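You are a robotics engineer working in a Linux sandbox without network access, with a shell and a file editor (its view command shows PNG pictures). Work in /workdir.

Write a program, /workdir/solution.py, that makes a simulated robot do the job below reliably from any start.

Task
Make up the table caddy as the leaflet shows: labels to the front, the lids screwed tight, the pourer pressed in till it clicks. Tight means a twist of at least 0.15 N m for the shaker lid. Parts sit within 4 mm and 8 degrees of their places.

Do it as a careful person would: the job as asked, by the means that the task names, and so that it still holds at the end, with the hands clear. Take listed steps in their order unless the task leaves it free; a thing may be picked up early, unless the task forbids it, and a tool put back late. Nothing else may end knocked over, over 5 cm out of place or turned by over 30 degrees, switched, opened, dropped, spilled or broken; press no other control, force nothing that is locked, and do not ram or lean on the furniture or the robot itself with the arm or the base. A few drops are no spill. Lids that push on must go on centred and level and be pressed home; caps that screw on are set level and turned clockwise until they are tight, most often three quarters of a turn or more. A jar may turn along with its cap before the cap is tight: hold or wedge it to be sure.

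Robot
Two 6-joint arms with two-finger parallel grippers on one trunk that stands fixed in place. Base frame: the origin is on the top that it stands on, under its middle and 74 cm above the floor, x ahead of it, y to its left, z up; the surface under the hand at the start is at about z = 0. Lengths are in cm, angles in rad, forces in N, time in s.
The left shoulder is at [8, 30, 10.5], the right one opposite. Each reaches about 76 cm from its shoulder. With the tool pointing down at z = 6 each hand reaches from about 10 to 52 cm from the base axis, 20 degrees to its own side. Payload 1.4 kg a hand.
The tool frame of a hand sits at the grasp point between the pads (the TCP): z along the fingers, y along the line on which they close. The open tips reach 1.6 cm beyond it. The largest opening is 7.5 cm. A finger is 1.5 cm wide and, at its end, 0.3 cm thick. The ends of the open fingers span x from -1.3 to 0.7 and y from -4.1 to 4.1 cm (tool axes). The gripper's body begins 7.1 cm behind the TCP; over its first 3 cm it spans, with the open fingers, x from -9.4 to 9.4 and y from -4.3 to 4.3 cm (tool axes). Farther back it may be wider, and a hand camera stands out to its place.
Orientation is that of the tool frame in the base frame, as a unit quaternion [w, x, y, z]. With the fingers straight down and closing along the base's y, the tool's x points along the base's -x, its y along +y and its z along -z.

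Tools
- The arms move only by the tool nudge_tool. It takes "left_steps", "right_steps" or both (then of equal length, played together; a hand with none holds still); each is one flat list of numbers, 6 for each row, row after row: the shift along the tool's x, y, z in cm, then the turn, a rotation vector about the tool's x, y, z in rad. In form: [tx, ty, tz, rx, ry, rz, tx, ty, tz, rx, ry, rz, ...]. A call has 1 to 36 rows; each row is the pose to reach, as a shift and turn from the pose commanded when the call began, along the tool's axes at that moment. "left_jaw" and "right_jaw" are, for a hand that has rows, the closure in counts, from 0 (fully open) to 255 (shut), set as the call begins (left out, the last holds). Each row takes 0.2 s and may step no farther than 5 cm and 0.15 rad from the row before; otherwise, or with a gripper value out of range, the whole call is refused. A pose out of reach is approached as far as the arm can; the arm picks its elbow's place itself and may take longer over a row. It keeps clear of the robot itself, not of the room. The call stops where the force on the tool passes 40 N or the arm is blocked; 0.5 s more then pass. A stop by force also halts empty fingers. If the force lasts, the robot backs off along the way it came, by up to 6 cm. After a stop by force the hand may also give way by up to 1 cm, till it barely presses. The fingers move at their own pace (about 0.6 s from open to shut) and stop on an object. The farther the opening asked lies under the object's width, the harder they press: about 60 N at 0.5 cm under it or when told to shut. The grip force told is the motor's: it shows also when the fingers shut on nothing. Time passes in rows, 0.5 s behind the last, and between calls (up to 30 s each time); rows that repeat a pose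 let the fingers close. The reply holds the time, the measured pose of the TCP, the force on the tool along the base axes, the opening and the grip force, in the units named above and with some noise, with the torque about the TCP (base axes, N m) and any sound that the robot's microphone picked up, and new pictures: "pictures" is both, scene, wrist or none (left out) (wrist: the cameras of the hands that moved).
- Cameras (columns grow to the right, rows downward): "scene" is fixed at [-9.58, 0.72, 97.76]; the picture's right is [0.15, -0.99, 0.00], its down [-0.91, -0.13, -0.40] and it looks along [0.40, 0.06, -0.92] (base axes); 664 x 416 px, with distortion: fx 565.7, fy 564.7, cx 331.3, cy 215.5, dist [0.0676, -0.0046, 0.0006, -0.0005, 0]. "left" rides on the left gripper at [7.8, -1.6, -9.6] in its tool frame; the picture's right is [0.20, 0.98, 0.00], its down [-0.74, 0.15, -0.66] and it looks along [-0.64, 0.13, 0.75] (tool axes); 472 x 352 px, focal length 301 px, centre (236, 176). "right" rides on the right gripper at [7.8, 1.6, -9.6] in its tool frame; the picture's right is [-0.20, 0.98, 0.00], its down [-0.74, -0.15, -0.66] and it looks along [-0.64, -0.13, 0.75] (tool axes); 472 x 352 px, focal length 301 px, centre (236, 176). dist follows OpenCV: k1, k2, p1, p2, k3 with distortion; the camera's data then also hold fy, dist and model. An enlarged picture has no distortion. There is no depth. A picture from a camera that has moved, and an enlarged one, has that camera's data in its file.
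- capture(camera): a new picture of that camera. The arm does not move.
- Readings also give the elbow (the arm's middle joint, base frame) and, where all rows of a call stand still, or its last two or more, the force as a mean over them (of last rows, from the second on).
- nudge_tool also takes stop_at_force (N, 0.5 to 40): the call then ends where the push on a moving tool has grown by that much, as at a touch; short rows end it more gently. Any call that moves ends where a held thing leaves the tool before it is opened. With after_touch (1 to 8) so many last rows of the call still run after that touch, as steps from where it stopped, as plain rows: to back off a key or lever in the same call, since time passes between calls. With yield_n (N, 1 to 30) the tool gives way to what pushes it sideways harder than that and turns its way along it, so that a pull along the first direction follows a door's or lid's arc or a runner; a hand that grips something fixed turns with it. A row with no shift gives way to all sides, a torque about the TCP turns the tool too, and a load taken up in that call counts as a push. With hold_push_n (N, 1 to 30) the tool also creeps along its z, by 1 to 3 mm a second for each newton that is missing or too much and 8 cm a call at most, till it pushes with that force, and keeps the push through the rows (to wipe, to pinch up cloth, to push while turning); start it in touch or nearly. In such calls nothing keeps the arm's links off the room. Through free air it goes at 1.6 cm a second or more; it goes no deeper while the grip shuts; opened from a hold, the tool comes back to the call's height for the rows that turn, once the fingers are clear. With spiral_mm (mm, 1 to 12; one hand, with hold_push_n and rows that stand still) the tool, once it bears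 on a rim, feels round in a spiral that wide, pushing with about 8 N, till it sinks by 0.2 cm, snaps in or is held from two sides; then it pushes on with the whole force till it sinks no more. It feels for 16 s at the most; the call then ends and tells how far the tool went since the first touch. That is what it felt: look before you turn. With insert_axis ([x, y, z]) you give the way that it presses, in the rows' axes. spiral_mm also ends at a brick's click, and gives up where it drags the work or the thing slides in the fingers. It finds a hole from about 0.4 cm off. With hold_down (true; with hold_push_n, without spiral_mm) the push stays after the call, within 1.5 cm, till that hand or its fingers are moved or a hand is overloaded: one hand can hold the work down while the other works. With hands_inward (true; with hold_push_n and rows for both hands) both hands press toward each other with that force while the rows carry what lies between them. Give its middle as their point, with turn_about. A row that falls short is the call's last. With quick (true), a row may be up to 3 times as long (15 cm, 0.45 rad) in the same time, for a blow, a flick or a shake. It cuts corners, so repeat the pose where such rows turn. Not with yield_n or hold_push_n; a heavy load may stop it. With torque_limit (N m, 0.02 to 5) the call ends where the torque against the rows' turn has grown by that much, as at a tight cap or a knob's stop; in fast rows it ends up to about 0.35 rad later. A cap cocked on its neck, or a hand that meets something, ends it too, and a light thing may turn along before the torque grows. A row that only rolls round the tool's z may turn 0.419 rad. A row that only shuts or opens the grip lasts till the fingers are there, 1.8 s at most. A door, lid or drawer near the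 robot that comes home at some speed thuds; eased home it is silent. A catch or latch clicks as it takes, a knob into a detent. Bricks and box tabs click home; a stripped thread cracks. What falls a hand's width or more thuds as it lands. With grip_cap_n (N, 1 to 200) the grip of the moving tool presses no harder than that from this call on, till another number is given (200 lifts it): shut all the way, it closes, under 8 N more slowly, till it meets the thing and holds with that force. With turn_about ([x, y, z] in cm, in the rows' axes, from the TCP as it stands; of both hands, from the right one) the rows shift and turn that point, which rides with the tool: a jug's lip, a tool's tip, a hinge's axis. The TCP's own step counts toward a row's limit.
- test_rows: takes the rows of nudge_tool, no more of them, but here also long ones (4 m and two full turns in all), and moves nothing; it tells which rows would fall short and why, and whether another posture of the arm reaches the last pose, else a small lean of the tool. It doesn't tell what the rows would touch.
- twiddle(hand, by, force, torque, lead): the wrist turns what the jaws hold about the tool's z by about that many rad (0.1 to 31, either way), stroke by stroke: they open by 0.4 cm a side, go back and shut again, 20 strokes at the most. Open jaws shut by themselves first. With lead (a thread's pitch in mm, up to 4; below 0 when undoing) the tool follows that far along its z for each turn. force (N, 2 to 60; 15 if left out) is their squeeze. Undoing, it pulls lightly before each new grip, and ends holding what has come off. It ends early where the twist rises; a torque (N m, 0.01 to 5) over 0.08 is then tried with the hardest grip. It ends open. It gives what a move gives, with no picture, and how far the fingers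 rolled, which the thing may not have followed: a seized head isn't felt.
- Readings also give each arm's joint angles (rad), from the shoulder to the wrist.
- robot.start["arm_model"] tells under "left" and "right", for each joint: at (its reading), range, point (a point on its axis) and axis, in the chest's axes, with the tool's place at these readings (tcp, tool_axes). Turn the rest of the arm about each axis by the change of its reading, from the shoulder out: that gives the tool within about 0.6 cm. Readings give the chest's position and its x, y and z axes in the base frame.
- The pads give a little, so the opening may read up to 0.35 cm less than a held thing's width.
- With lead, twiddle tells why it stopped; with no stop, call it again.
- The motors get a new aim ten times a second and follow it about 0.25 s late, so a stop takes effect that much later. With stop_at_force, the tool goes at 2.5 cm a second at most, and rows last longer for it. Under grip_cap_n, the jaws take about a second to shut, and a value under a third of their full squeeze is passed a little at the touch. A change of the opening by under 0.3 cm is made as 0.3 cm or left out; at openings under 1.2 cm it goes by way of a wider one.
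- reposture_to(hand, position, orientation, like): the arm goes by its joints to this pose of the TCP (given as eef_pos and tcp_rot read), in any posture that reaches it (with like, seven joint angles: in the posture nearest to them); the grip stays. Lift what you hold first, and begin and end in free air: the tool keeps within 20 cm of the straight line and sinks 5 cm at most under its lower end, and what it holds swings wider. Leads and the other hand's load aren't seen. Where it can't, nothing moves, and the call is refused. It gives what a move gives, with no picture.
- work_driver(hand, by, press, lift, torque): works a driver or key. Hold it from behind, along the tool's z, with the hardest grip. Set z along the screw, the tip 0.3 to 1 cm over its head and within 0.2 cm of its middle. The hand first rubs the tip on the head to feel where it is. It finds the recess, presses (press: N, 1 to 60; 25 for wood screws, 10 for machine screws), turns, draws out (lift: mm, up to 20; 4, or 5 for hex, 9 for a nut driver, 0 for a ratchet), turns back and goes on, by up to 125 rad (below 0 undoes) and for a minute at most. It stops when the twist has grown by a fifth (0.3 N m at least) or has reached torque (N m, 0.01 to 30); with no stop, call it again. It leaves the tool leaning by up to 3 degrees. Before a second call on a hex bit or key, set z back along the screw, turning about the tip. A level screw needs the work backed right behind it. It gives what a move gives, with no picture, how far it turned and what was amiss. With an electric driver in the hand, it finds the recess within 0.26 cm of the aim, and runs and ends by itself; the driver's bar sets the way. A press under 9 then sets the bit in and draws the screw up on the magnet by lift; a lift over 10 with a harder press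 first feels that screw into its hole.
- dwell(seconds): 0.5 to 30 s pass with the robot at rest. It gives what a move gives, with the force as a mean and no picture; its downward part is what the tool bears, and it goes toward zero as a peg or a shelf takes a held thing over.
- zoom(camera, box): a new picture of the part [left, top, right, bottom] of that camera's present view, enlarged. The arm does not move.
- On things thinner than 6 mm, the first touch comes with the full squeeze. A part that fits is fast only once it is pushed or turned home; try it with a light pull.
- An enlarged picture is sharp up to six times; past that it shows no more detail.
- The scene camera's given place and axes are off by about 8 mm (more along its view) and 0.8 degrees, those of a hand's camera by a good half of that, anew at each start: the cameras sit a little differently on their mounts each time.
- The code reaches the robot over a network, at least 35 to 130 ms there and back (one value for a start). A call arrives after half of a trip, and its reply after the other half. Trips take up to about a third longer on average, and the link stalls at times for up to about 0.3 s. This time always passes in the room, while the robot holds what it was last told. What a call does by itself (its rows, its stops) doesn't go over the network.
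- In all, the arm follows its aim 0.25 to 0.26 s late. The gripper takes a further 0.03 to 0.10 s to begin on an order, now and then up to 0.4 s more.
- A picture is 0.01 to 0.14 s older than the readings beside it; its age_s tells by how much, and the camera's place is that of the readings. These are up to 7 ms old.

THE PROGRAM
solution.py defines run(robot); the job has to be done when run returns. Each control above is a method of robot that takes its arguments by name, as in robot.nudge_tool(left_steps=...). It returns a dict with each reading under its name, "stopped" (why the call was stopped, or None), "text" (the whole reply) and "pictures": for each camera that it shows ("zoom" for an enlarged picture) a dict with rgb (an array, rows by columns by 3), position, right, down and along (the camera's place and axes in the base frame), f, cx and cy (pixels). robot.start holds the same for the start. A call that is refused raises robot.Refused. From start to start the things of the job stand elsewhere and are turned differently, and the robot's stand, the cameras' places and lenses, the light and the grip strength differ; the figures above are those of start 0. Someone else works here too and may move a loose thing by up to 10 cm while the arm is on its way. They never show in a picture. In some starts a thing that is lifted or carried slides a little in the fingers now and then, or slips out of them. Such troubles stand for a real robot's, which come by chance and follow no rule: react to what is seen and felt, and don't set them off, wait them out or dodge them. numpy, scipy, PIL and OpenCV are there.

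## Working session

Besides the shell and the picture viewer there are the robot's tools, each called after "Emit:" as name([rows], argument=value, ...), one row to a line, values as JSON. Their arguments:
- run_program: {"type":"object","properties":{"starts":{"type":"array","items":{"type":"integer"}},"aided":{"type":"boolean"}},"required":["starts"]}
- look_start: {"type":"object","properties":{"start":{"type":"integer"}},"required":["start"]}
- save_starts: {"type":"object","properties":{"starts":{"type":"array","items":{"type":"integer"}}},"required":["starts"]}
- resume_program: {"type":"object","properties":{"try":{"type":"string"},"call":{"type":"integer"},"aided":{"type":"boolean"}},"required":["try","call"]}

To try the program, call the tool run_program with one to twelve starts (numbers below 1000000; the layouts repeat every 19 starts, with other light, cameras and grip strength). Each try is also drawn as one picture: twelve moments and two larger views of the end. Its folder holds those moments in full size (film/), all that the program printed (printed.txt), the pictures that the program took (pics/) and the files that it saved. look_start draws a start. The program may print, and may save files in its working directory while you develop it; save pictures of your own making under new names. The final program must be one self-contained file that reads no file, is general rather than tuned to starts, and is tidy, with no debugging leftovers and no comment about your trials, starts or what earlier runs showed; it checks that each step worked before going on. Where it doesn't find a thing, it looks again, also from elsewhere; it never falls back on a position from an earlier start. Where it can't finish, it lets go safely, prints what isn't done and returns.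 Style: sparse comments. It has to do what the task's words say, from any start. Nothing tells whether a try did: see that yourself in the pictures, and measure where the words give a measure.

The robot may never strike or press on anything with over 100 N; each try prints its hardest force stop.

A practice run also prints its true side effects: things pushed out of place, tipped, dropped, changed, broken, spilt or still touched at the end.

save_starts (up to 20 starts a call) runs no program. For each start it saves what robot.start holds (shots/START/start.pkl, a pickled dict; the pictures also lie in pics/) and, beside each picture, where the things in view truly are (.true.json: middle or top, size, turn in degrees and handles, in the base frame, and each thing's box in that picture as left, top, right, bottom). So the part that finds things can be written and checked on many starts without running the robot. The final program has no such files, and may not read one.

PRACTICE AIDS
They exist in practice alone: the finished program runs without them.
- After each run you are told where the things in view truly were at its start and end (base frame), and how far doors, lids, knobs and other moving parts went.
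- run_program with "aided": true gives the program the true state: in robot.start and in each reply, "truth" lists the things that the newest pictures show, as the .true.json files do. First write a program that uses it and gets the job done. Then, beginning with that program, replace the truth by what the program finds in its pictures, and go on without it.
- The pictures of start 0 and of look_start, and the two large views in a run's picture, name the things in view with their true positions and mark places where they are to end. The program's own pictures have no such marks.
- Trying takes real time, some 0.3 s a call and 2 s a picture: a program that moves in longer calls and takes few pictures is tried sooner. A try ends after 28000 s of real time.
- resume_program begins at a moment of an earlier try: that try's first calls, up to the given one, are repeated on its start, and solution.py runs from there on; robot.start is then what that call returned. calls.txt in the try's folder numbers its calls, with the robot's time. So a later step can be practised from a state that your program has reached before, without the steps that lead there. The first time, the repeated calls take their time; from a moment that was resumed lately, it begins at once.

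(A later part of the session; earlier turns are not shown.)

View /workdir/v/a.png

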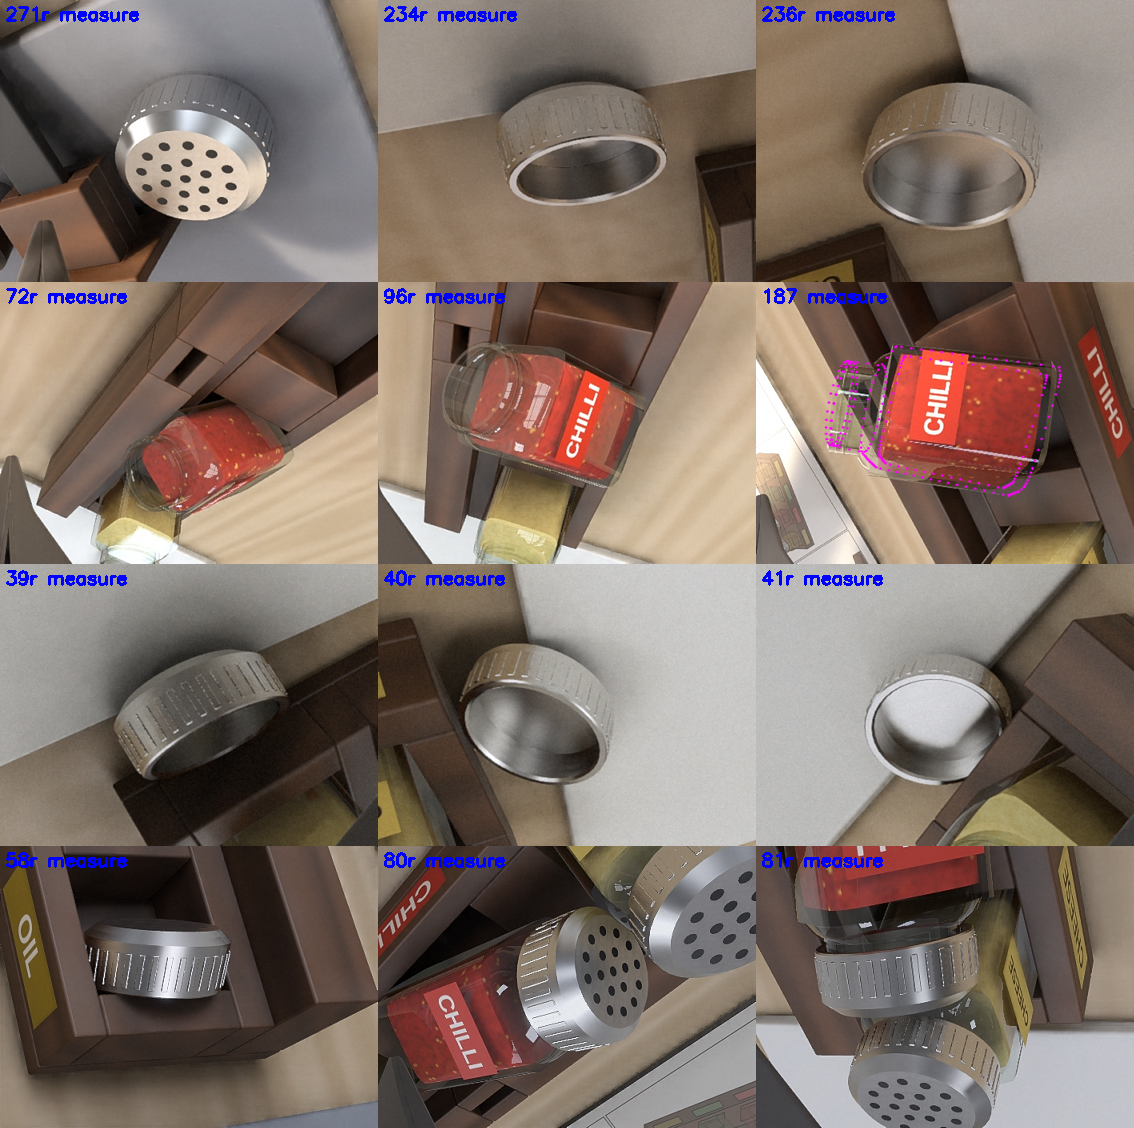

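```bash
cd /workdir && wc -l src/*.py && ls dev runs 2>/dev/null | head -120
```

```text
   165 src/a_geom.py
   282 src/b_vision.py
   178 src/c_shapes.py
   106 src/d_room.py
   335 src/e_arm.py
    66 src/f_calib.py
   236 src/g_sight.py
   223 src/h_bench.py
   153 src/i_plan.py
   171 src/j_hands.py
   315 src/k_job.py
  2230 total
dev:
bias.py
bias2.py
build.py
c1.py
c10.py
c2.py
c3.py
c4.py
c5.py
c6.py
c7.py
c8.py
c9.py
calls.py
col1.py
col2.py
col3.py
col4.py
common.py
data.py
exp1_body.py
exp2.py
exp2_body.py
fake.py
fin.py
flip.py
gather.py
h1.py
h2.py
h3.py
harness.py
inject.py
joints.py
jumps.py
kin.py
kin2.py
kp.py
lag.py
lag2.py
lay.py
loud0.py
loud1.py
ls.py
m1.py
m2.py
m3.py
m4.py
m5.py
m6.py
m7.py
mem.py
mer.py
mont.py
moved.py
ms.py
off.py
ov.py
p1.py
p10.py
p2.py
p3.py
p4.py
p5.py
p6.py
p7.py
p8.py
p9.py
pl.py
rep.py
see.py
show.py
sub.py
surv.py
t1.py
t2.py
t3.py
t4.py
t5.py
t6.py
t7.py
tr.py
trk.py
x1.py
x2.py
x3.py
x4.py
x5.py
x6.py
xlib.py

runs:
002_start1
003_start14
004_start0
004_start4
005_start14
006_start13
006_start18
007_start0
007_start1
007_start10
007_start11
007_start12
007_start15
007_start17
007_start3
007_start5
007_start6
007_start7
007_start9
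008_start4
009_start4
010_start4
011_start11
011_start18
012_start12
012_start13
012_start15
012_start7
```

```bash
cd /workdir && cat src/a_geom.py src/b_vision.py src/c_shapes.py src/d_room.py
```

```text
"""Makes up the table caddy with two arms, guided by their hand cameras. Lengths in cm, angles in rad."""
import contextlib
import copy
import itertools
from dataclasses import dataclass, field
from functools import partial

import cv2
import numpy as np
from scipy.spatial.transform import Rotation

UP = np.array([0.0, 0.0, 1.0])
norm = np.linalg.norm


class Trouble(Exception):
    """A step did not work; it may be tried afresh."""


# ---------------------------------------------------------------- poses

def pose(R=None, p=(0.0, 0.0, 0.0)):
    R, p = np.eye(3) if R is None else np.asarray(R), np.asarray(p, float)
    T = np.zeros(np.broadcast_shapes(R.shape[:-2], p.shape[:-1]) + (4, 4))
    T[..., :3, :3], T[..., :3, 3], T[..., 3, 3] = R, p, 1.0
    return T


def shift(p):
    return pose(None, p)


def inv(T):
    Rt = np.swapaxes(T[..., :3, :3], -1, -2)
    return pose(Rt, -(Rt @ T[..., :3, 3:])[..., 0])


def rot(axis, angle):
    angle = np.asarray(angle, float)
    R = np.zeros(angle.shape + (3, 3))
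    j, k = (axis + 1) % 3, (axis + 2) % 3
    R[..., axis, axis] = 1.0
    R[..., j, j] = R[..., k, k] = np.cos(angle)
    R[..., k, j], R[..., j, k] = np.sin(angle), -np.sin(angle)
    return R


def spin(axis, angle):
    return pose(rot(axis, angle))


def twist(x):
    """Pose from a shift and a rotation vector."""
    x = np.asarray(x, float)
    R = Rotation.from_rotvec(x[..., 3:].reshape(-1, 3)).as_matrix()
    return pose(R.reshape(x.shape[:-1] + (3, 3)), x[..., :3])


def untwist(T):
    w = Rotation.from_matrix(T[..., :3, :3].reshape(-1, 3, 3)).as_rotvec()
    return np.concatenate([T[..., :3, 3], w.reshape(T.shape[:-2] + (3,))], -1)


def adjoint(T):
    """Carries a small shift and turn from the frame T into the frame that T is given in."""
    R = T[:3, :3]
    return np.block([[R, np.cross(T[:3, 3], R.T).T], [np.zeros((3, 3)), R]])


def apply(T, P):
    """Points P (n, 3) or (3,) carried by one pose or by a stack of poses."""
    P = np.asarray(P, float)
    if P.ndim == 1:
        return T[..., :3, :3] @ P + T[..., :3, 3]
    return P @ np.swapaxes(T[..., :3, :3], -1, -2) + T[..., None, :3, 3]


def unit(v):
    return v / (norm(v, axis=-1, keepdims=True) + 1e-12)


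def apart(A, B):
    """Distance and angle between two poses."""
    x = untwist(inv(A) @ B)
    return norm(x[..., :3], axis=-1), norm(x[..., 3:], axis=-1)


def between(A, B, fractions):
    return A @ twist(np.outer(fractions, untwist(inv(A) @ B)))


def grid(*axes):
    return np.array(list(itertools.product(*axes)), float)


def wrap(angle, period=2 * np.pi):
    return (angle + period / 2) % period - period / 2


# ---------------------------------------------------------------- kinematics

SIDES = {"left": 1.0, "right": -1.0}
AXES = (2, 1, 1, 1, 0, 2)
LINKS = np.array([[0, 0, 0], [2, 0, 10.5], [0, 0, 26.4], [24.5, 0, 6], [0, 0, -7.4], [0, 0, 0]], float)
FLANGE = pose(np.diag([-1.0, 1.0, -1.0]), (-4.4, 0.0, -16.63))
LOWER = np.array([-2.2, -1.45, -1.15, -3.05, -1.45, -2.03])
UPPER = np.array([2.2, 2.0, 1.42, -0.05, 1.45, 2.03])


def forward(q):
    """Tool pose, joint points and joint axes in the frame of the arm's foot."""
    R = np.broadcast_to(np.eye(3), q.shape[:-1] + (3, 3))
    p, points, axes = np.zeros(q.shape[:-1] + (3,)), [], []
    for i in range(6):
        p = p + R @ LINKS[i]
        points.append(p)
        axes.append(R[..., AXES[i]])
        R = R @ rot(AXES[i], q[..., i])
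    return pose(R, p) @ FLANGE, np.stack(points, -2), np.stack(axes, -2)


def backward(T):
    """Elbow-up joint angles for a tool pose; NaN where it is out of reach."""
    W = T @ inv(FLANGE)
    p = W[..., :3, 3]
    turn = np.arctan2(p[..., 1], p[..., 0])
    N = rot(2, -turn) @ W[..., :3, :3]
    pitch = np.arctan2(N[..., 0, 2], N[..., 2, 2])
    r = np.hypot(p[..., 0], p[..., 1]) - LINKS[4, 2] * np.sin(pitch) - LINKS[1, 0]
    z = p[..., 2] - LINKS[4, 2] * np.cos(pitch) - LINKS[1, 2]
    upper, fore = norm(LINKS[2]), norm(LINKS[3])
    with np.errstate(invalid="ignore"):
        bend = np.arccos((r * r + z * z - upper ** 2 - fore ** 2) / (2 * upper * fore))
    shoulder = np.arctan2(r, z) - np.arctan2(fore * np.sin(bend), upper + fore * np.cos(bend))
    elbow = bend - np.arctan2(LINKS[3, 0], LINKS[3, 2])
    return np.stack([turn, shoulder, elbow, pitch - shoulder - elbow,
                     -np.arcsin(np.clip(N[..., 1, 2], -1, 1)), np.arctan2(N[..., 1, 0], N[..., 1, 1])], -1)


def gravity_torques(q):
    T, p, axes = forward(q)
    centres = np.stack([p[..., 1, :], (p[..., 1, :] + p[..., 2, :]) / 2, (p[..., 2, :] + p[..., 3, :]) / 2,
                        p[..., 4, :], p[..., 5, :], apply(T, (-4.0, 0.0, -10.0))], -2)
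    weight = 0.0981 * np.array([0.2, 1.47, 1.0, 0.47, 0.4, 0.9])[:, None]
    beyond = np.cumsum((weight * centres)[..., ::-1, :], -2)[..., ::-1, :] - np.cumsum(weight[::-1], 0)[::-1] * p
    return (np.cross(beyond, -UP) * axes).sum(-1)


def room_to_limits(q):
    return np.nan_to_num(np.minimum(q - LOWER, UPPER - q).min(-1), nan=-1.0)


def hand_spheres(side, opening):
    """Spheres (x, y, z, radius) that fill the fingers, the gripper's body and the camera, in the tool frame."""
    profile = [(1.45, -0.8, 0.3), (0.7, -1.5, 0.4), (0.0, -2.1, 0.5), (-1.0, -3.0, 0.7), (-2.0, -4.0, 1.0),
               (-3.0, -5.1, 1.35), (-4.0, -6.3, 1.7), (-5.0, -8.0, 2.15), (-6.3, -10.3, 2.7)]
    out = []
    for z, back, thick in profile:
        r = thick / 2
        for x in np.linspace(back + r, 0.75 - r, int((0.75 - back) / (0.9 + r)) + 2):
            out += [(x, s * (opening / 2 + r), z, r) for s in (-1, 1)]
    out += [(x, y, -7.9, 1.35) for x in (-8.9, -6.7, -4.4, -2.3, -0.5) for y in (-3.4, -1.1, 1.1, 3.4)]
    out += [(-4.4, 0, -11, 3.3), (-4.4, 0, -14, 3.3), (-8.4, 0, -10.3, 1.8), (8.5, -1.7 * side, -10.5, 2.2)]
    out += [(x, -0.17 * (x + 1.5) * side, -11.8 + 0.1 * x, 0.9) for x in (0.0, 1.7, 3.4, 5.1)]
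    return np.array(out)
from a_geom import *  # BUILD
from scipy.spatial import ConvexHull


# ---------------------------------------------------------------- shapes

def loft(rings, n=32):
    """Corners of a body with rounded-square sections, each given as (height, half width[, corner radius])."""
    a = (np.arange(n) + 0.5) * 2 * np.pi / n
    way = np.c_[np.cos(a), np.sin(a)]
    out = []
    for z, half, *corner in rings:
        r = corner[0] if corner else half
        out.append(np.c_[np.sign(way) * (half - r) + way * r, np.full(n, z)])
    return np.concatenate(out)


def block(lo, hi):
    return grid(*zip(lo, hi))


def faces_of(corners):
    return np.unique(ConvexHull(corners).equations.round(5), axis=0)


def hidden(P, eye, faces, slack=0.03):
    """Whether a convex body lies between the points and the eye."""
    depth = P @ faces[:, :3].T + faces[:, 3] + slack
    rate = (eye - P) @ faces[:, :3].T
    t = -depth / np.where(np.abs(rate) < 1e-9, 1e-9, rate)
    enter = np.where(rate <= -1e-9, t, 0.0).max(1)
    leave = np.where(rate > -1e-9, t, 1.0).min(1)
    return np.maximum(enter, 0) < np.minimum(leave, 1)


class Shape:
    """The edges that a thing shows in a picture, as sample points, and the convex bodies that hide them."""

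    def __init__(self, step):
        self.step, self.bodies = step, []
        self.P, self.D, self.N = np.zeros((0, 3)), np.zeros((0, 3)), np.zeros((0, 2, 3))
        self.crease, self.weight = np.zeros(0, bool), np.zeros(0)

    def edge(self, a, b, normals, crease, weight):
        a, b = np.asarray(a, float), np.asarray(b, float)
        n = max(1, round(norm(b - a) / self.step))
        self.P = np.r_[self.P, a + np.outer((np.arange(n) + 0.5) / n, b - a)]
        self.D = np.r_[self.D, np.tile(unit(b - a), (n, 1))]
        self.N = np.r_[self.N, np.tile(normals, (n, 1, 1))]
        self.crease = np.r_[self.crease, [crease] * n]
        self.weight = np.r_[self.weight, [weight * min(1.0, norm(b - a) / self.step)] * n]

    def line(self, points, closed=True, facing=(0, 0, 0), weight=1.0):
        points = list(points)
        for a, b in zip(points, points[1:] + points[:closed]):
            self.edge(a, b, np.array([facing, facing], float), True, weight)
        return self

    def body(self, corners, opaque=True, weight=1.0, crease=0.5):
        hull = ConvexHull(corners)
        for i, others in enumerate(hull.neighbors):
            for k, j in enumerate(others):
                normals = hull.equations[[i, j], :3]
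                bend = np.arccos(min(1.0, normals[0] @ normals[1]))
                if i < j and bend > 0.01:
                    self.edge(*corners[np.delete(hull.simplices[i], k)], normals, bend > crease, weight)
        return self.screen(corners) if opaque else self

    def screen(self, corners):
        self.bodies.append(faces_of(corners))
        return self

    def above(self, height):
        part, keep = copy.copy(self), self.P[:, 2] > height
        part.P, part.D, part.N, part.crease, part.weight = (a[keep] for a in (self.P, self.D, self.N, self.crease, self.weight))
        return part

    def facing(self, eye):
        front = ((eye[..., None, :] - self.P)[..., None, :] * self.N).sum(-1) >= 0
        return np.where(self.crease, front.any(-1), front[..., 0] != front[..., 1])

    def seen(self, eye):
        index = np.flatnonzero(self.facing(eye))
        for faces in self.bodies:
            index = index[~hidden(self.P[index], eye, faces)]
        return index


# ---------------------------------------------------------------- pictures

class Shot:
    """A picture, the pose of its camera, and what is known to stand in its way."""

    def __init__(self, picture, T):
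        self.rgb, self.T = np.asarray(picture["rgb"]), T
        self.f, self.c = float(picture["f"]), np.array([picture["cx"], picture["cy"]]) - 0.5
        self.size = np.array(self.rgb.shape[1::-1])
        self.smooth = cv2.GaussianBlur(self.rgb.astype(np.float32), (0, 0), 0.7)
        self.covered = np.zeros(self.rgb.shape[:2], np.uint8)
        self.screens, self.cache = [], {}

    @property
    def eye(self):
        return self.T[:3, 3]

    def pixels(self, Q):
        return Q[..., :2] / np.maximum(Q[..., 2:], 0.5) * self.f + self.c

    def project(self, P):
        return self.pixels(apply(inv(self.T), P))

    def rays(self, uv):
        return unit(np.c_[(uv - self.c) / self.f, np.ones(len(uv))] @ self.T[:3, :3].T)

    def at(self, image, uv):
        i = np.clip(np.rint(uv), 0, self.size - 1).astype(int)
        return image[i[..., 1], i[..., 0]]

    def sample(self, image, uv):
        uv = uv.astype(np.float32)
        return cv2.remap(image, uv[..., 0], uv[..., 1], cv2.INTER_LINEAR, borderMode=cv2.BORDER_REPLICATE)

    def open_at(self, uv):
        return ((uv > 2) & (uv < self.size - 3)).all(-1) & (self.at(self.covered, uv) == 0)

    def cover(self, corners, grow):
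        """Marks the outline of a convex body, given in the camera's frame, as hidden."""
        corners = corners[corners[:, 2] > 0.5]
        hull = cv2.convexHull(np.clip(self.pixels(corners), -9000, 9000).astype(np.int32))
        cv2.fillConvexPoly(self.covered, hull, 1)
        cv2.polylines(self.covered, [hull], True, 1, max(1, int(2 * grow * self.f)))

    def clear(self, P, but=None):
        free = np.ones(len(P), bool)
        for owner, T, faces in self.screens:
            if owner is not but:
                free &= ~hidden(apply(inv(T), P), apply(inv(T), self.eye), faces, 0.0)
        return free

    def edge_maps(self, blur):
        """For twelve directions, how clearly an edge runs across them near each pixel, up to 127."""
        if "edges" not in self.cache:
            image = np.log(self.smooth + 20)
            gx, gy = cv2.Sobel(image, -1, 1, 0) / 8, cv2.Sobel(image, -1, 0, 1) / 8
            xx, xy, yy = (gx * gx).sum(2), (gx * gy).sum(2), (gy * gy).sum(2)
            maps = []
            for c, s in zip(np.cos(np.arange(12) * np.pi / 12).tolist(), np.sin(np.arange(12) * np.pi / 12).tolist()):
                energy = np.maximum(c * c * xx + 2 * c * s * xy + s * s * yy, 0)
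                clarity = np.sqrt(energy) / (np.sqrt(energy) + 0.04) * (energy / (xx + yy + 1e-9)) ** 3
                maps.append(np.uint8(np.rint(127 * clarity)))
            self.cache["edges"] = maps
        if blur not in self.cache:
            disc = cv2.getStructuringElement(cv2.MORPH_ELLIPSE, (2 * blur + 1,) * 2)
            maps = np.array([cv2.GaussianBlur(cv2.dilate(m, disc), (0, 0), blur) for m in self.cache["edges"]])
            self.cache[blur] = (maps.view(np.int8) - np.int8(np.rint(0.8 * maps.mean(0)))) * (self.covered == 0)
        return self.cache[blur]

    def edges_across(self, uv, normal, reach):
        """Offsets and strengths of the edges met along each normal."""
        steps = np.arange(-reach - 1, reach + 1.01, 0.5)
        line = uv[:, None] + normal[:, None] * steps[:, None]
        along = (normal[:, ::-1] * (-1, 1))[:, None]
        profile = sum(self.sample(self.smooth, line + k * along) for k in (-2, -1, 0, 1, 2)) / 5
        slope = norm(profile[:, 2:] - profile[:, :-2], axis=2)
        a, b, c = slope[:, :-2], slope[:, 1:-1], slope[:, 2:]
        peak = (b >= a) & (b > c)
        contrast = peak * b / (profile[:, 2:-2].mean(2) + 20)
        return steps[2:-2] + peak * 0.25 * (a - c) / np.minimum(a - 2 * b + c, -1e-9), contrast / (contrast + 0.04)


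def image_normals(Q, D):
    t = unit(D[..., :2] * Q[..., 2:] - Q[..., :2] * D[..., 2:])
    return t[..., ::-1] * (-1, 1)


def edge_scores(shape, poses, shot, blur, most=120):
    """For many poses at once: the summed agreement with the picture's edges, and the amount in view."""
    maps, M = shot.edge_maps(blur), inv(shot.T) @ poses
    eyes = inv(M)[:, :3, 3]
    index = shape.seen(eyes.mean(0)) if eyes.std(0).max() < 6 else np.flatnonzero(shape.crease)
    total = shape.weight[index].sum()
    index = index[::len(index) // most + 1]
    weight = shape.weight[index] * total / max(shape.weight[index].sum(), 1e-9)
    score, amount = [], []
    for part in np.array_split(M, len(M) // 2000 + 1):
        Q = apply(part, shape.P[index])
        uv, n = shot.pixels(Q), image_normals(Q, shape.D[index] @ np.swapaxes(part[:, :3, :3], 1, 2))
        w = shot.open_at(uv) * (Q[..., 2] > 1) * weight
        i = np.clip(np.rint(uv), 0, shot.size - 1).astype(int)
        way = np.rint(np.arctan2(n[..., 1], n[..., 0]) * 12 / np.pi).astype(int) % 12
        score.append((maps[way, i[..., 1], i[..., 0]] * w).sum(1) / 127)
        amount.append(w.sum(1))
    return np.concatenate(score), np.concatenate(amount)


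@dataclass
class Fit:
    T: np.ndarray
    score: float = 0.0
    amount: float = 0.0
    info: np.ndarray = field(default_factory=lambda: np.zeros((6, 6)))
    colour: float = 0.0
    views: list = ()  # the pose as each picture alone shows it

    @property
    def support(self):
        return self.score / max(self.amount, 1e-9)


def stiffness(*sigmas):
    return np.diag(1.0 / np.square(sigmas))
< truncated lines 377-418 >
..., J.T @ (weight * w * w * miss) / width ** 2 - hold @ away)
        T, slips = T @ twist(x[:6]), slips + x[6:]
        result = Fit(T, float(weight @ w), float(weight.sum()), H[:6, :6])
    return result


def sweep(shape, T, shot, reach):
    """Poses of the shape, near T, that suit a shot whose camera may point wrongly by up to reach (rad)."""
    centre = apply(inv(shot.T) @ T, shape.P.mean(0))
    aim = twist(np.r_[0, 0, 0, unit(np.cross(UP, centre)) * np.arccos(unit(centre)[2])])
    poses, step = T[None], 5 / shot.f
    for blur, turns, rolls, depths in ((3, np.arange(-reach, reach + step, step), (-0.07, 0, 0.07), (0,)),
                                       (1, np.arange(-3, 4) * 0.4 * step, (-0.03, 0, 0.03), (-1, 0, 1))):
        moves = shot.T @ aim @ twist(grid([0], [0], depths, turns, turns, rolls)) @ inv(shot.T @ aim)
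        picked = []
        for start in poses:
            tried = moves @ start
            picked += list(tried[distinct(tried[:, :3, 3], edge_scores(shape, tried, shot, blur)[0], 1.0,
                                          4 if len(poses) == 1 else 1)])
        poses = np.array(picked)
    return poses


def distinct(points, scores, gap, count):
    """Indices of the best-scoring points that lie at least gap apart."""
    scores, out = np.array(scores, float), []
    while len(out) < count and np.isfinite(scores).any():
        out.append(int(np.nanargmax(scores)))
        scores[norm(points - points[out[-1]], axis=1) < gap] = -np.inf
    return out
from b_vision import *  # BUILD


# ---------------------------------------------------------------- the things

POCKETS = {"cheese": 11.7, "chilli": 3.9, "oregano": -3.9, "oil": -11.7}
POCKET_X, POCKET_HALF, CADDY_FLOOR, CADDY_TOP = -1.42, 2.47, 0.73, 3.03
SLOT = np.array([3.7, 0.0, 4.6])
BOARD_TOP, POCKET_FLOOR = 0.8, 1.0


@dataclass(eq=False)
class Solid:
    """A box whose upright edges may be rounded."""
    T: np.ndarray
    half: np.ndarray
    corner: float = 0.0

    def distance(self, P):
        d = np.abs(P) - self.half
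        side = d[..., :2] + self.corner
        side = norm(np.maximum(side, 0), axis=-1) + np.minimum(side.max(-1), 0) - self.corner
        return np.hypot(np.maximum(side, 0), np.maximum(d[..., 2], 0)) + np.minimum(np.maximum(side, d[..., 2]), 0)


def slab(lo, hi, corner=0.0, T=np.eye(4)):
    return Solid(T @ shift(np.add(lo, hi) / 2), np.subtract(hi, lo) / 2, corner)


def post(half, z0, z1, corner=None):
    return slab((-half, -half, z0), (half, half, z1), half if corner is None else corner)


@dataclass(eq=False)
class Kind:
    """How a thing looks and what room it takes. Its frame lies in its underside, with the front toward -x."""
    shape: Shape
    solids: list
    height: float = 0.0
    round: bool = False
    sides: int = 2
    weight: float = 0.0
    rests: list = ()  # the ways in which it may rest: how it is turned, and how high a stand lifts it

    def __post_init__(self):
        self.middle = self.heart = np.array([0.0, 0.0, self.height / 2])
        self.corners = np.concatenate([apply(s.T, loft([(z, s.half[0], s.corner) for z in (-s.half[2], s.half[2])], 16)
                                             if s.corner else block(-s.half, s.half)) for s in self.solids])
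        self.symmetries = spin(2, np.linspace(0, 2 * np.pi, 360 if self.round else self.sides, endpoint=False))
        self.radius = norm(self.corners - self.middle, axis=1).max()

    def coloured(self, corners, blob):
        """Notes the convex part that has the thing's colour, as points with outward normals as long as their areas."""
        hull, random = ConvexHull(corners), np.random.default_rng(0)
        triangles = corners[hull.simplices]
        areas = np.cumsum(norm(np.cross(triangles[:, 1] - triangles[:, 0], triangles[:, 2] - triangles[:, 0]), axis=1))
        i = np.searchsorted(areas, (np.arange(120) + 0.5) / 120 * areas[-1])
        P = (random.dirichlet((1, 1, 1), 120)[..., None] * triangles[i]).sum(1)
        self.skin, self.heart, self.blob = np.c_[P, hull.equations[i, :3] * hull.area / 120], corners.mean(0), blob
        return self

    def seated(self, T, floors):
        """The like pose in which it rests level on one of the floors, if that is near."""
        up = T[2, :3]
        for R, lift in self.rests:
            flat = np.r_[unit(up[:2]) * norm(R[2, :2]), R[2, 2]] if self.round else R[2]
            for want in flat @ rot(2, np.arange(4) * np.pi / 2):
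                if abs(abs(want[2]) - 0.5) > 0.49 and up @ want > np.cos(0.1):
                    S = T @ shift(self.heart) @ twist(np.r_[0, 0, 0, np.cross(want, up)]) @ shift(-self.heart)
                    drops = apply(S, self.corners)[:, 2].min() - np.array(floors) - lift
                    if np.abs(drops).min() < 0.8:
                        return shift(-UP * drops[np.abs(drops).argmin()]) @ S
        return None


def rests(tilt, headings, rolls, lift=0.0):
    """Resting turns of a thing tipped by tilt toward each heading and rolled about its own axis; degrees."""
    return [(rot(2, h) @ rot(1, np.radians(tilt)) @ rot(2, r), lift) for h, r in np.radians(grid(headings, rolls))]


def rectangle(x, y, z, dx, dy):
    return [(x - dx, y - dy, z), (x + dx, y - dy, z), (x + dx, y + dy, z), (x - dx, y + dy, z)]


def caddy_kind():
    shape, half, ridge = Shape(0.7), POCKET_HALF, SLOT[2]
    section = [(-5, -0.07), (-5, 3.0), (2.35, 3.06), (2.41, ridge), (4.97, ridge), (5, 0.07)]
    for x, z in section:
        shape.line([(x, -15.48, z), (x, 15.48, z)], closed=False)
    for y in (-15.48, 15.48):
        shape.line([(x, y, z) for x, z in section])
    for y in POCKETS.values():
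        for level in (CADDY_TOP, CADDY_FLOOR):
            shape.line([(x, dy, z - 0.015 * (x - POCKET_X)) for x, dy, z in rectangle(POCKET_X, y, level, half, half)])
        shape.line([(-5.05, y + dy, z) for z, dy, _ in rectangle(1.78, 0, 0, 0.83, 2.62)], facing=(-1, 0, 0),
                   weight=0.5)
    shape.line(rectangle(*SLOT, 0.35, 1.1))
    walls = [-15.4] + sorted(y + s * (half + 0.03) for y in POCKETS.values() for s in (-1, 1)) + [15.4]
    for a, b in zip(walls[::2], walls[1::2]):
        shape.screen(block((-4.9, a, 0), (4.9, b, 2.95)))
    for x0, x1, top in ((-4.9, 4.9, 0.65), (-4.95, POCKET_X - half, 3.0), (POCKET_X + half, 4.9, 2.97), (2.45, 4.95, 4.55)):
        shape.screen(block((x0, -15.4, 0), (x1, 15.4, top)))
    return Kind(shape, [slab((-5, -15.5, 0), (5, 15.5, CADDY_TOP)), slab((2.4, -15.5, 0), (5, 15.5, ridge))], ridge)


def jar_kind(level, shoulder, neck, foot, lip, height, label, weight):
    contents = loft([(0.38, 2.05, 0.82), (level, 2.05, 0.82)])
    glass = loft([(-0.03, 2.13, 0.82), (0.08, 2.3, 0.85), (shoulder, 2.3, 0.85), (foot, neck + 0.08)])
    shape = Shape(0.4).body(contents).body(glass, opaque=False, weight=0.5, crease=np.pi)
    shape.body(loft([(foot, neck), (lip, neck)]), opaque=False, weight=0.5, crease=np.pi)
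    shape.line(loft([(lip, neck)]), weight=0.4).line(loft([(height - 0.1, neck)]), weight=0.2)
    kind = Kind(shape, [post(2.3, 0, shoulder, 0.8), post(2.2, shoulder, foot), post(neck + 0.1, foot, height)], height,
                sides=4, weight=weight)
    kind.rests = (rests(0, [0], range(0, 90, 15)) + rests(18, range(0, 360, 45), range(0, 88, 22))
                  + rests(90, range(0, 360, 15), [0, 45]))
    kind.neck, kind.label = shape.above(level + 0.9), label
    return kind.coloured(contents, 2.0)


def pourer_kind():
    shape = Shape(0.2).body(loft([(1.32, 1.25), (2.49, 1.25), (2.78, 0.9)]))
    shape.body(loft([(2.78, 0.42), (6.35, 0.19)], 16)).body(loft([(0, 0.65), (1.32, 0.75)]), weight=0.5)
    kind = Kind(shape, [post(0.9, 0, 1.33), post(1.25, 1.33, 2.75), post(0.45, 2.75, 6.4)], 6.4, True)
    kind.rests = rests(0, [0], [0], 0.1) + rests(90, range(0, 360, 15), [0])
    return kind.coloured(loft([(0.1, 0.7), (1.33, 1.25), (2.7, 1.1)]), 1.2)


def lid_kind():
    kind = Kind(Shape(0.3).body(loft([(0, 2.2), (1.44, 2.2), (1.8, 1.8)])), [post(2.2, 0, 1.8)], 1.8, True)
    kind.rests = rests(0, [0], [0]) + rests(19, range(0, 360, 30), [0])
    return kind.coloured(loft([(1.78, 1.4), (1.8, 1.4)]), 1.4)


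def sign_kind():
    kind = boxes_kind(0.4, (0.24, 0.97, 0, 8.9), (0.24, 2.78, 8.9, 14.15))
    kind.shape = Shape(0.4)
    for half, z0, z1 in ((0.97, 0, 9.17), (2.76, 8.87, 14.05)):
        bevelled = [block((-0.24, -half, z0) + cut, (0.24, half, z1) - cut) for cut in 0.08 * (1 - np.eye(3))]
        kind.shape.body(np.concatenate(bevelled), crease=np.pi)
    kind.rests = rests(0, [0], range(-90, 90, 10), 0.5) + rests(90, range(0, 360, 10), [0])
    return kind.coloured(block((-0.24, -2.78, 8.9), (0.24, 2.78, 14.15)), 1.5)


def boxes_kind(step, *boxes):
    shape = Shape(step)
    for x, y, z0, z1 in boxes:
        shape.body(block((-x, -y, z0), (x, y, z1)))
    return Kind(shape, [slab((-x, -y, z0), (x, y, z1)) for x, y, z0, z1 in boxes], boxes[-1][-1])


def leaflet_kind():
    shape, sheet = Shape(1.5), shift((-9.15, 0, 0)) @ spin(1, np.pi / 6)
    shape.line(apply(sheet, [(0, y, z) for z, y, _ in rectangle(15, 0, 0, 14.8, 21)]))
    for z in (13.7, 26.7):
        shape.line(apply(sheet, [(0, -20.2, z), (0, 20.2, z)]), closed=False)
    for y in np.arange(-2, 3) * 10.1:
        shape.line(apply(sheet, [(0, y, 1), (0, y, 26.7)]), closed=False)
    return Kind(shape, [slab((-0.3, -21, 0), (5, 21, 30.3), T=sheet), slab((0, -21, 0), (9.7, 21, 15))], 26.5)


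CADDY, LEAFLET, LID, POURER, SIGN = caddy_kind(), leaflet_kind(), lid_kind(), pourer_kind(), sign_kind()
SHAKER = jar_kind(5.55, 5.96, 1.86, 6.5, 7.88, 8.2, 3.8, 1.4)
CRUET = jar_kind(7.92, 8.5, 1.17, 10.0, 12.25, 12.6, 4.7, 2.3)
REST = boxes_kind(0.5, (2, 3, 0, 0.3), (1.0, 2.0, 0.3, 3.45))
BOARD = boxes_kind(1.0, (12.95, 8.97, 0, BOARD_TOP))
CUP = Kind(Shape(0.3).body(loft([(0, 1.24), (1.5, 1.24)])), [post(1.25, 0, 1.5)], 1.5, True)
CUP_ON_BOARD = (-7.5, -4.5, BOARD_TOP)
PRINT = {"cheese": (2.95, 0.55, -1), "chilli": (2.95, 0.72, 1), "oregano": (3.0, 0.46, 1), "oil": (2.05, 0.95, 1)}


def finger_corners(opening):
    """Corners of convex pieces that enclose the fingers and the palm, in the tool frame."""
    profile = [(1.62, -0.8, 0.3), (-1.5, -3.6, 0.8), (-4.0, -6.3, 1.75), (-6.0, -10.2, 2.7), (-7.2, -10.2, 2.7)]
    pieces = [block((-10, -max(opening / 2 + 2.7, 5.2), -9), (0.9, max(opening / 2 + 2.7, 5.2), -6.5))]
    for s, pair in itertools.product((-1, 1), zip(profile, profile[1:])):
        pieces.append(np.array([(x, s * (opening / 2 + y), z) for z, back, thick in pair
                                for x in (back, 0.75) for y in (0, thick)]))
    return pieces
from c_shapes import *  # BUILD


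# ---------------------------------------------------------------- the room

@dataclass(eq=False)
class Thing:
    name: str
    kind: Kind
    T: np.ndarray
    faced: bool = False  # whether it is known which side its label is on

    @property
    def middle(self):
        return apply(self.T, self.kind.middle)

    @property
    def heart(self):
        return apply(self.T, self.kind.heart)

    @property
    def corners(self):
        return apply(self.T, self.kind.corners)

    @property
    def bounds(self):
        return apply(self.T, block(self.kind.corners.min(0) - 0.5, self.kind.corners.max(0) + 0.5))

    def move_to(self, T):
        """Takes on a measured pose, keeping track of its sides as long as it has hardly turned."""
        T = self.alike(T)
        self.T, self.faced = T, self.faced and apart(self.T, T)[1] < 0.5

    def alike(self, T):
        """Of the poses that look like T, the one nearest to its own."""
        poses = T @ self.kind.symmetries
        return poses[apart(self.T, poses)[1].argmin()]

    def solids(self):
        return [Solid(self.T @ s.T, s.half, s.corner) for s in self.kind.solids]

    def spheres(self):
        """Small spheres over its surface, in its own frame."""
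        out = []
        for s in self.kind.solids:
            r = min(0.5, s.half.min())
            P = grid(*(np.linspace(r - h, h - r, int(1.3 * (h - r) + 1.99)) for h in s.half))
            d = s.distance(P)
            P[:, :2] -= unit(P[:, :2]) * np.maximum(d + r, 0)[:, None]
            out.append(np.c_[apply(s.T, P), np.full(len(P), r)][d > -r - 0.1])
        return np.concatenate(out)


class Room:
    """What is known to stand on the table."""

    def __init__(self):
        self.things, self.unknown = [], []
        self.fence(74, 52, -58)

    def fence(self, back, left, right):
        """Sets what the arms keep away from: the robot itself and whatever lies beyond the work area."""
        self.area = (11, right + 3, back - 6, left - 3)
        self.fixtures = [slab((-40, -13, 0), (9, 13, 100)), slab((back, -200, 0), (200, 200, 100)),
                         slab((back - 44, left, 0), (200, 200, 100)), slab((-100, -200, 0), (200, right, 100)),
                         slab((back - 50, -200, 0), (200, right + 29, 5.5))]
        self.fixtures += [slab((-4, y - 10, 0), (10, y + 10, 1)) for y in (-30, 30)]
        self.fixtures += [slab((-1, y - 7, 0), (13, y + 7, 17), 7) for y in (-30, 30)]

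    def __getitem__(self, name):
        return next((thing for thing in self.things if thing.name == name), None)

    def add(self, thing):
        self.things.append(thing)
        return thing

    def solids(self, skip=()):
        return self.fixtures + self.unknown + [s for thing in self.things if thing not in skip for s in thing.solids()]

    def floors(self, p, reach=2.5):
        """Heights of what a thing near a point may stand on."""
        found, table = set(), True
        for thing in self.things:
            if thing.kind in (BOARD, CADDY):
                outside = (np.abs(apply(inv(thing.T), p)[:2]) - thing.kind.solids[0].half[:2]).max()
                table &= outside > -reach
                if outside < reach / 3:
                    found.add(BOARD_TOP if thing.kind is BOARD else POCKET_FLOOR)
        return sorted(found | {0.0} if table else found)

    def gap(self, points, but=None):
        """Distances from points to the nearest fixture or thing, boards apart."""
        solids = [s for thing in self.things if thing is not but and thing.kind not in (BOARD, CUP) for s in thing.solids()]
        return np.min([s.distance(apply(inv(s.T), points)) for s in self.fixtures + solids], 0)


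def clearance(P, radii, solids, most=4.0):
    """For each set of spheres P (sets, spheres, 3), the gap to the table and the solids, up to most."""
    gap = np.minimum((P[..., 2] - radii).min(1), most)
    lo, hi = (P - radii[:, None]).min(1), (P + radii[:, None]).max(1)
    for s in solids:
        span, centre = np.abs(s.T[:3, :3]) @ s.half, s.T[:3, 3]
        near = np.flatnonzero(np.maximum(lo - centre - span, centre - span - hi).max(1) < np.maximum(gap, -0.5))
        if len(near):
            gap[near] = np.minimum(gap[near], (s.distance((P[near] - centre) @ s.T[:3, :3]) - radii).min(1))
    return gap
```

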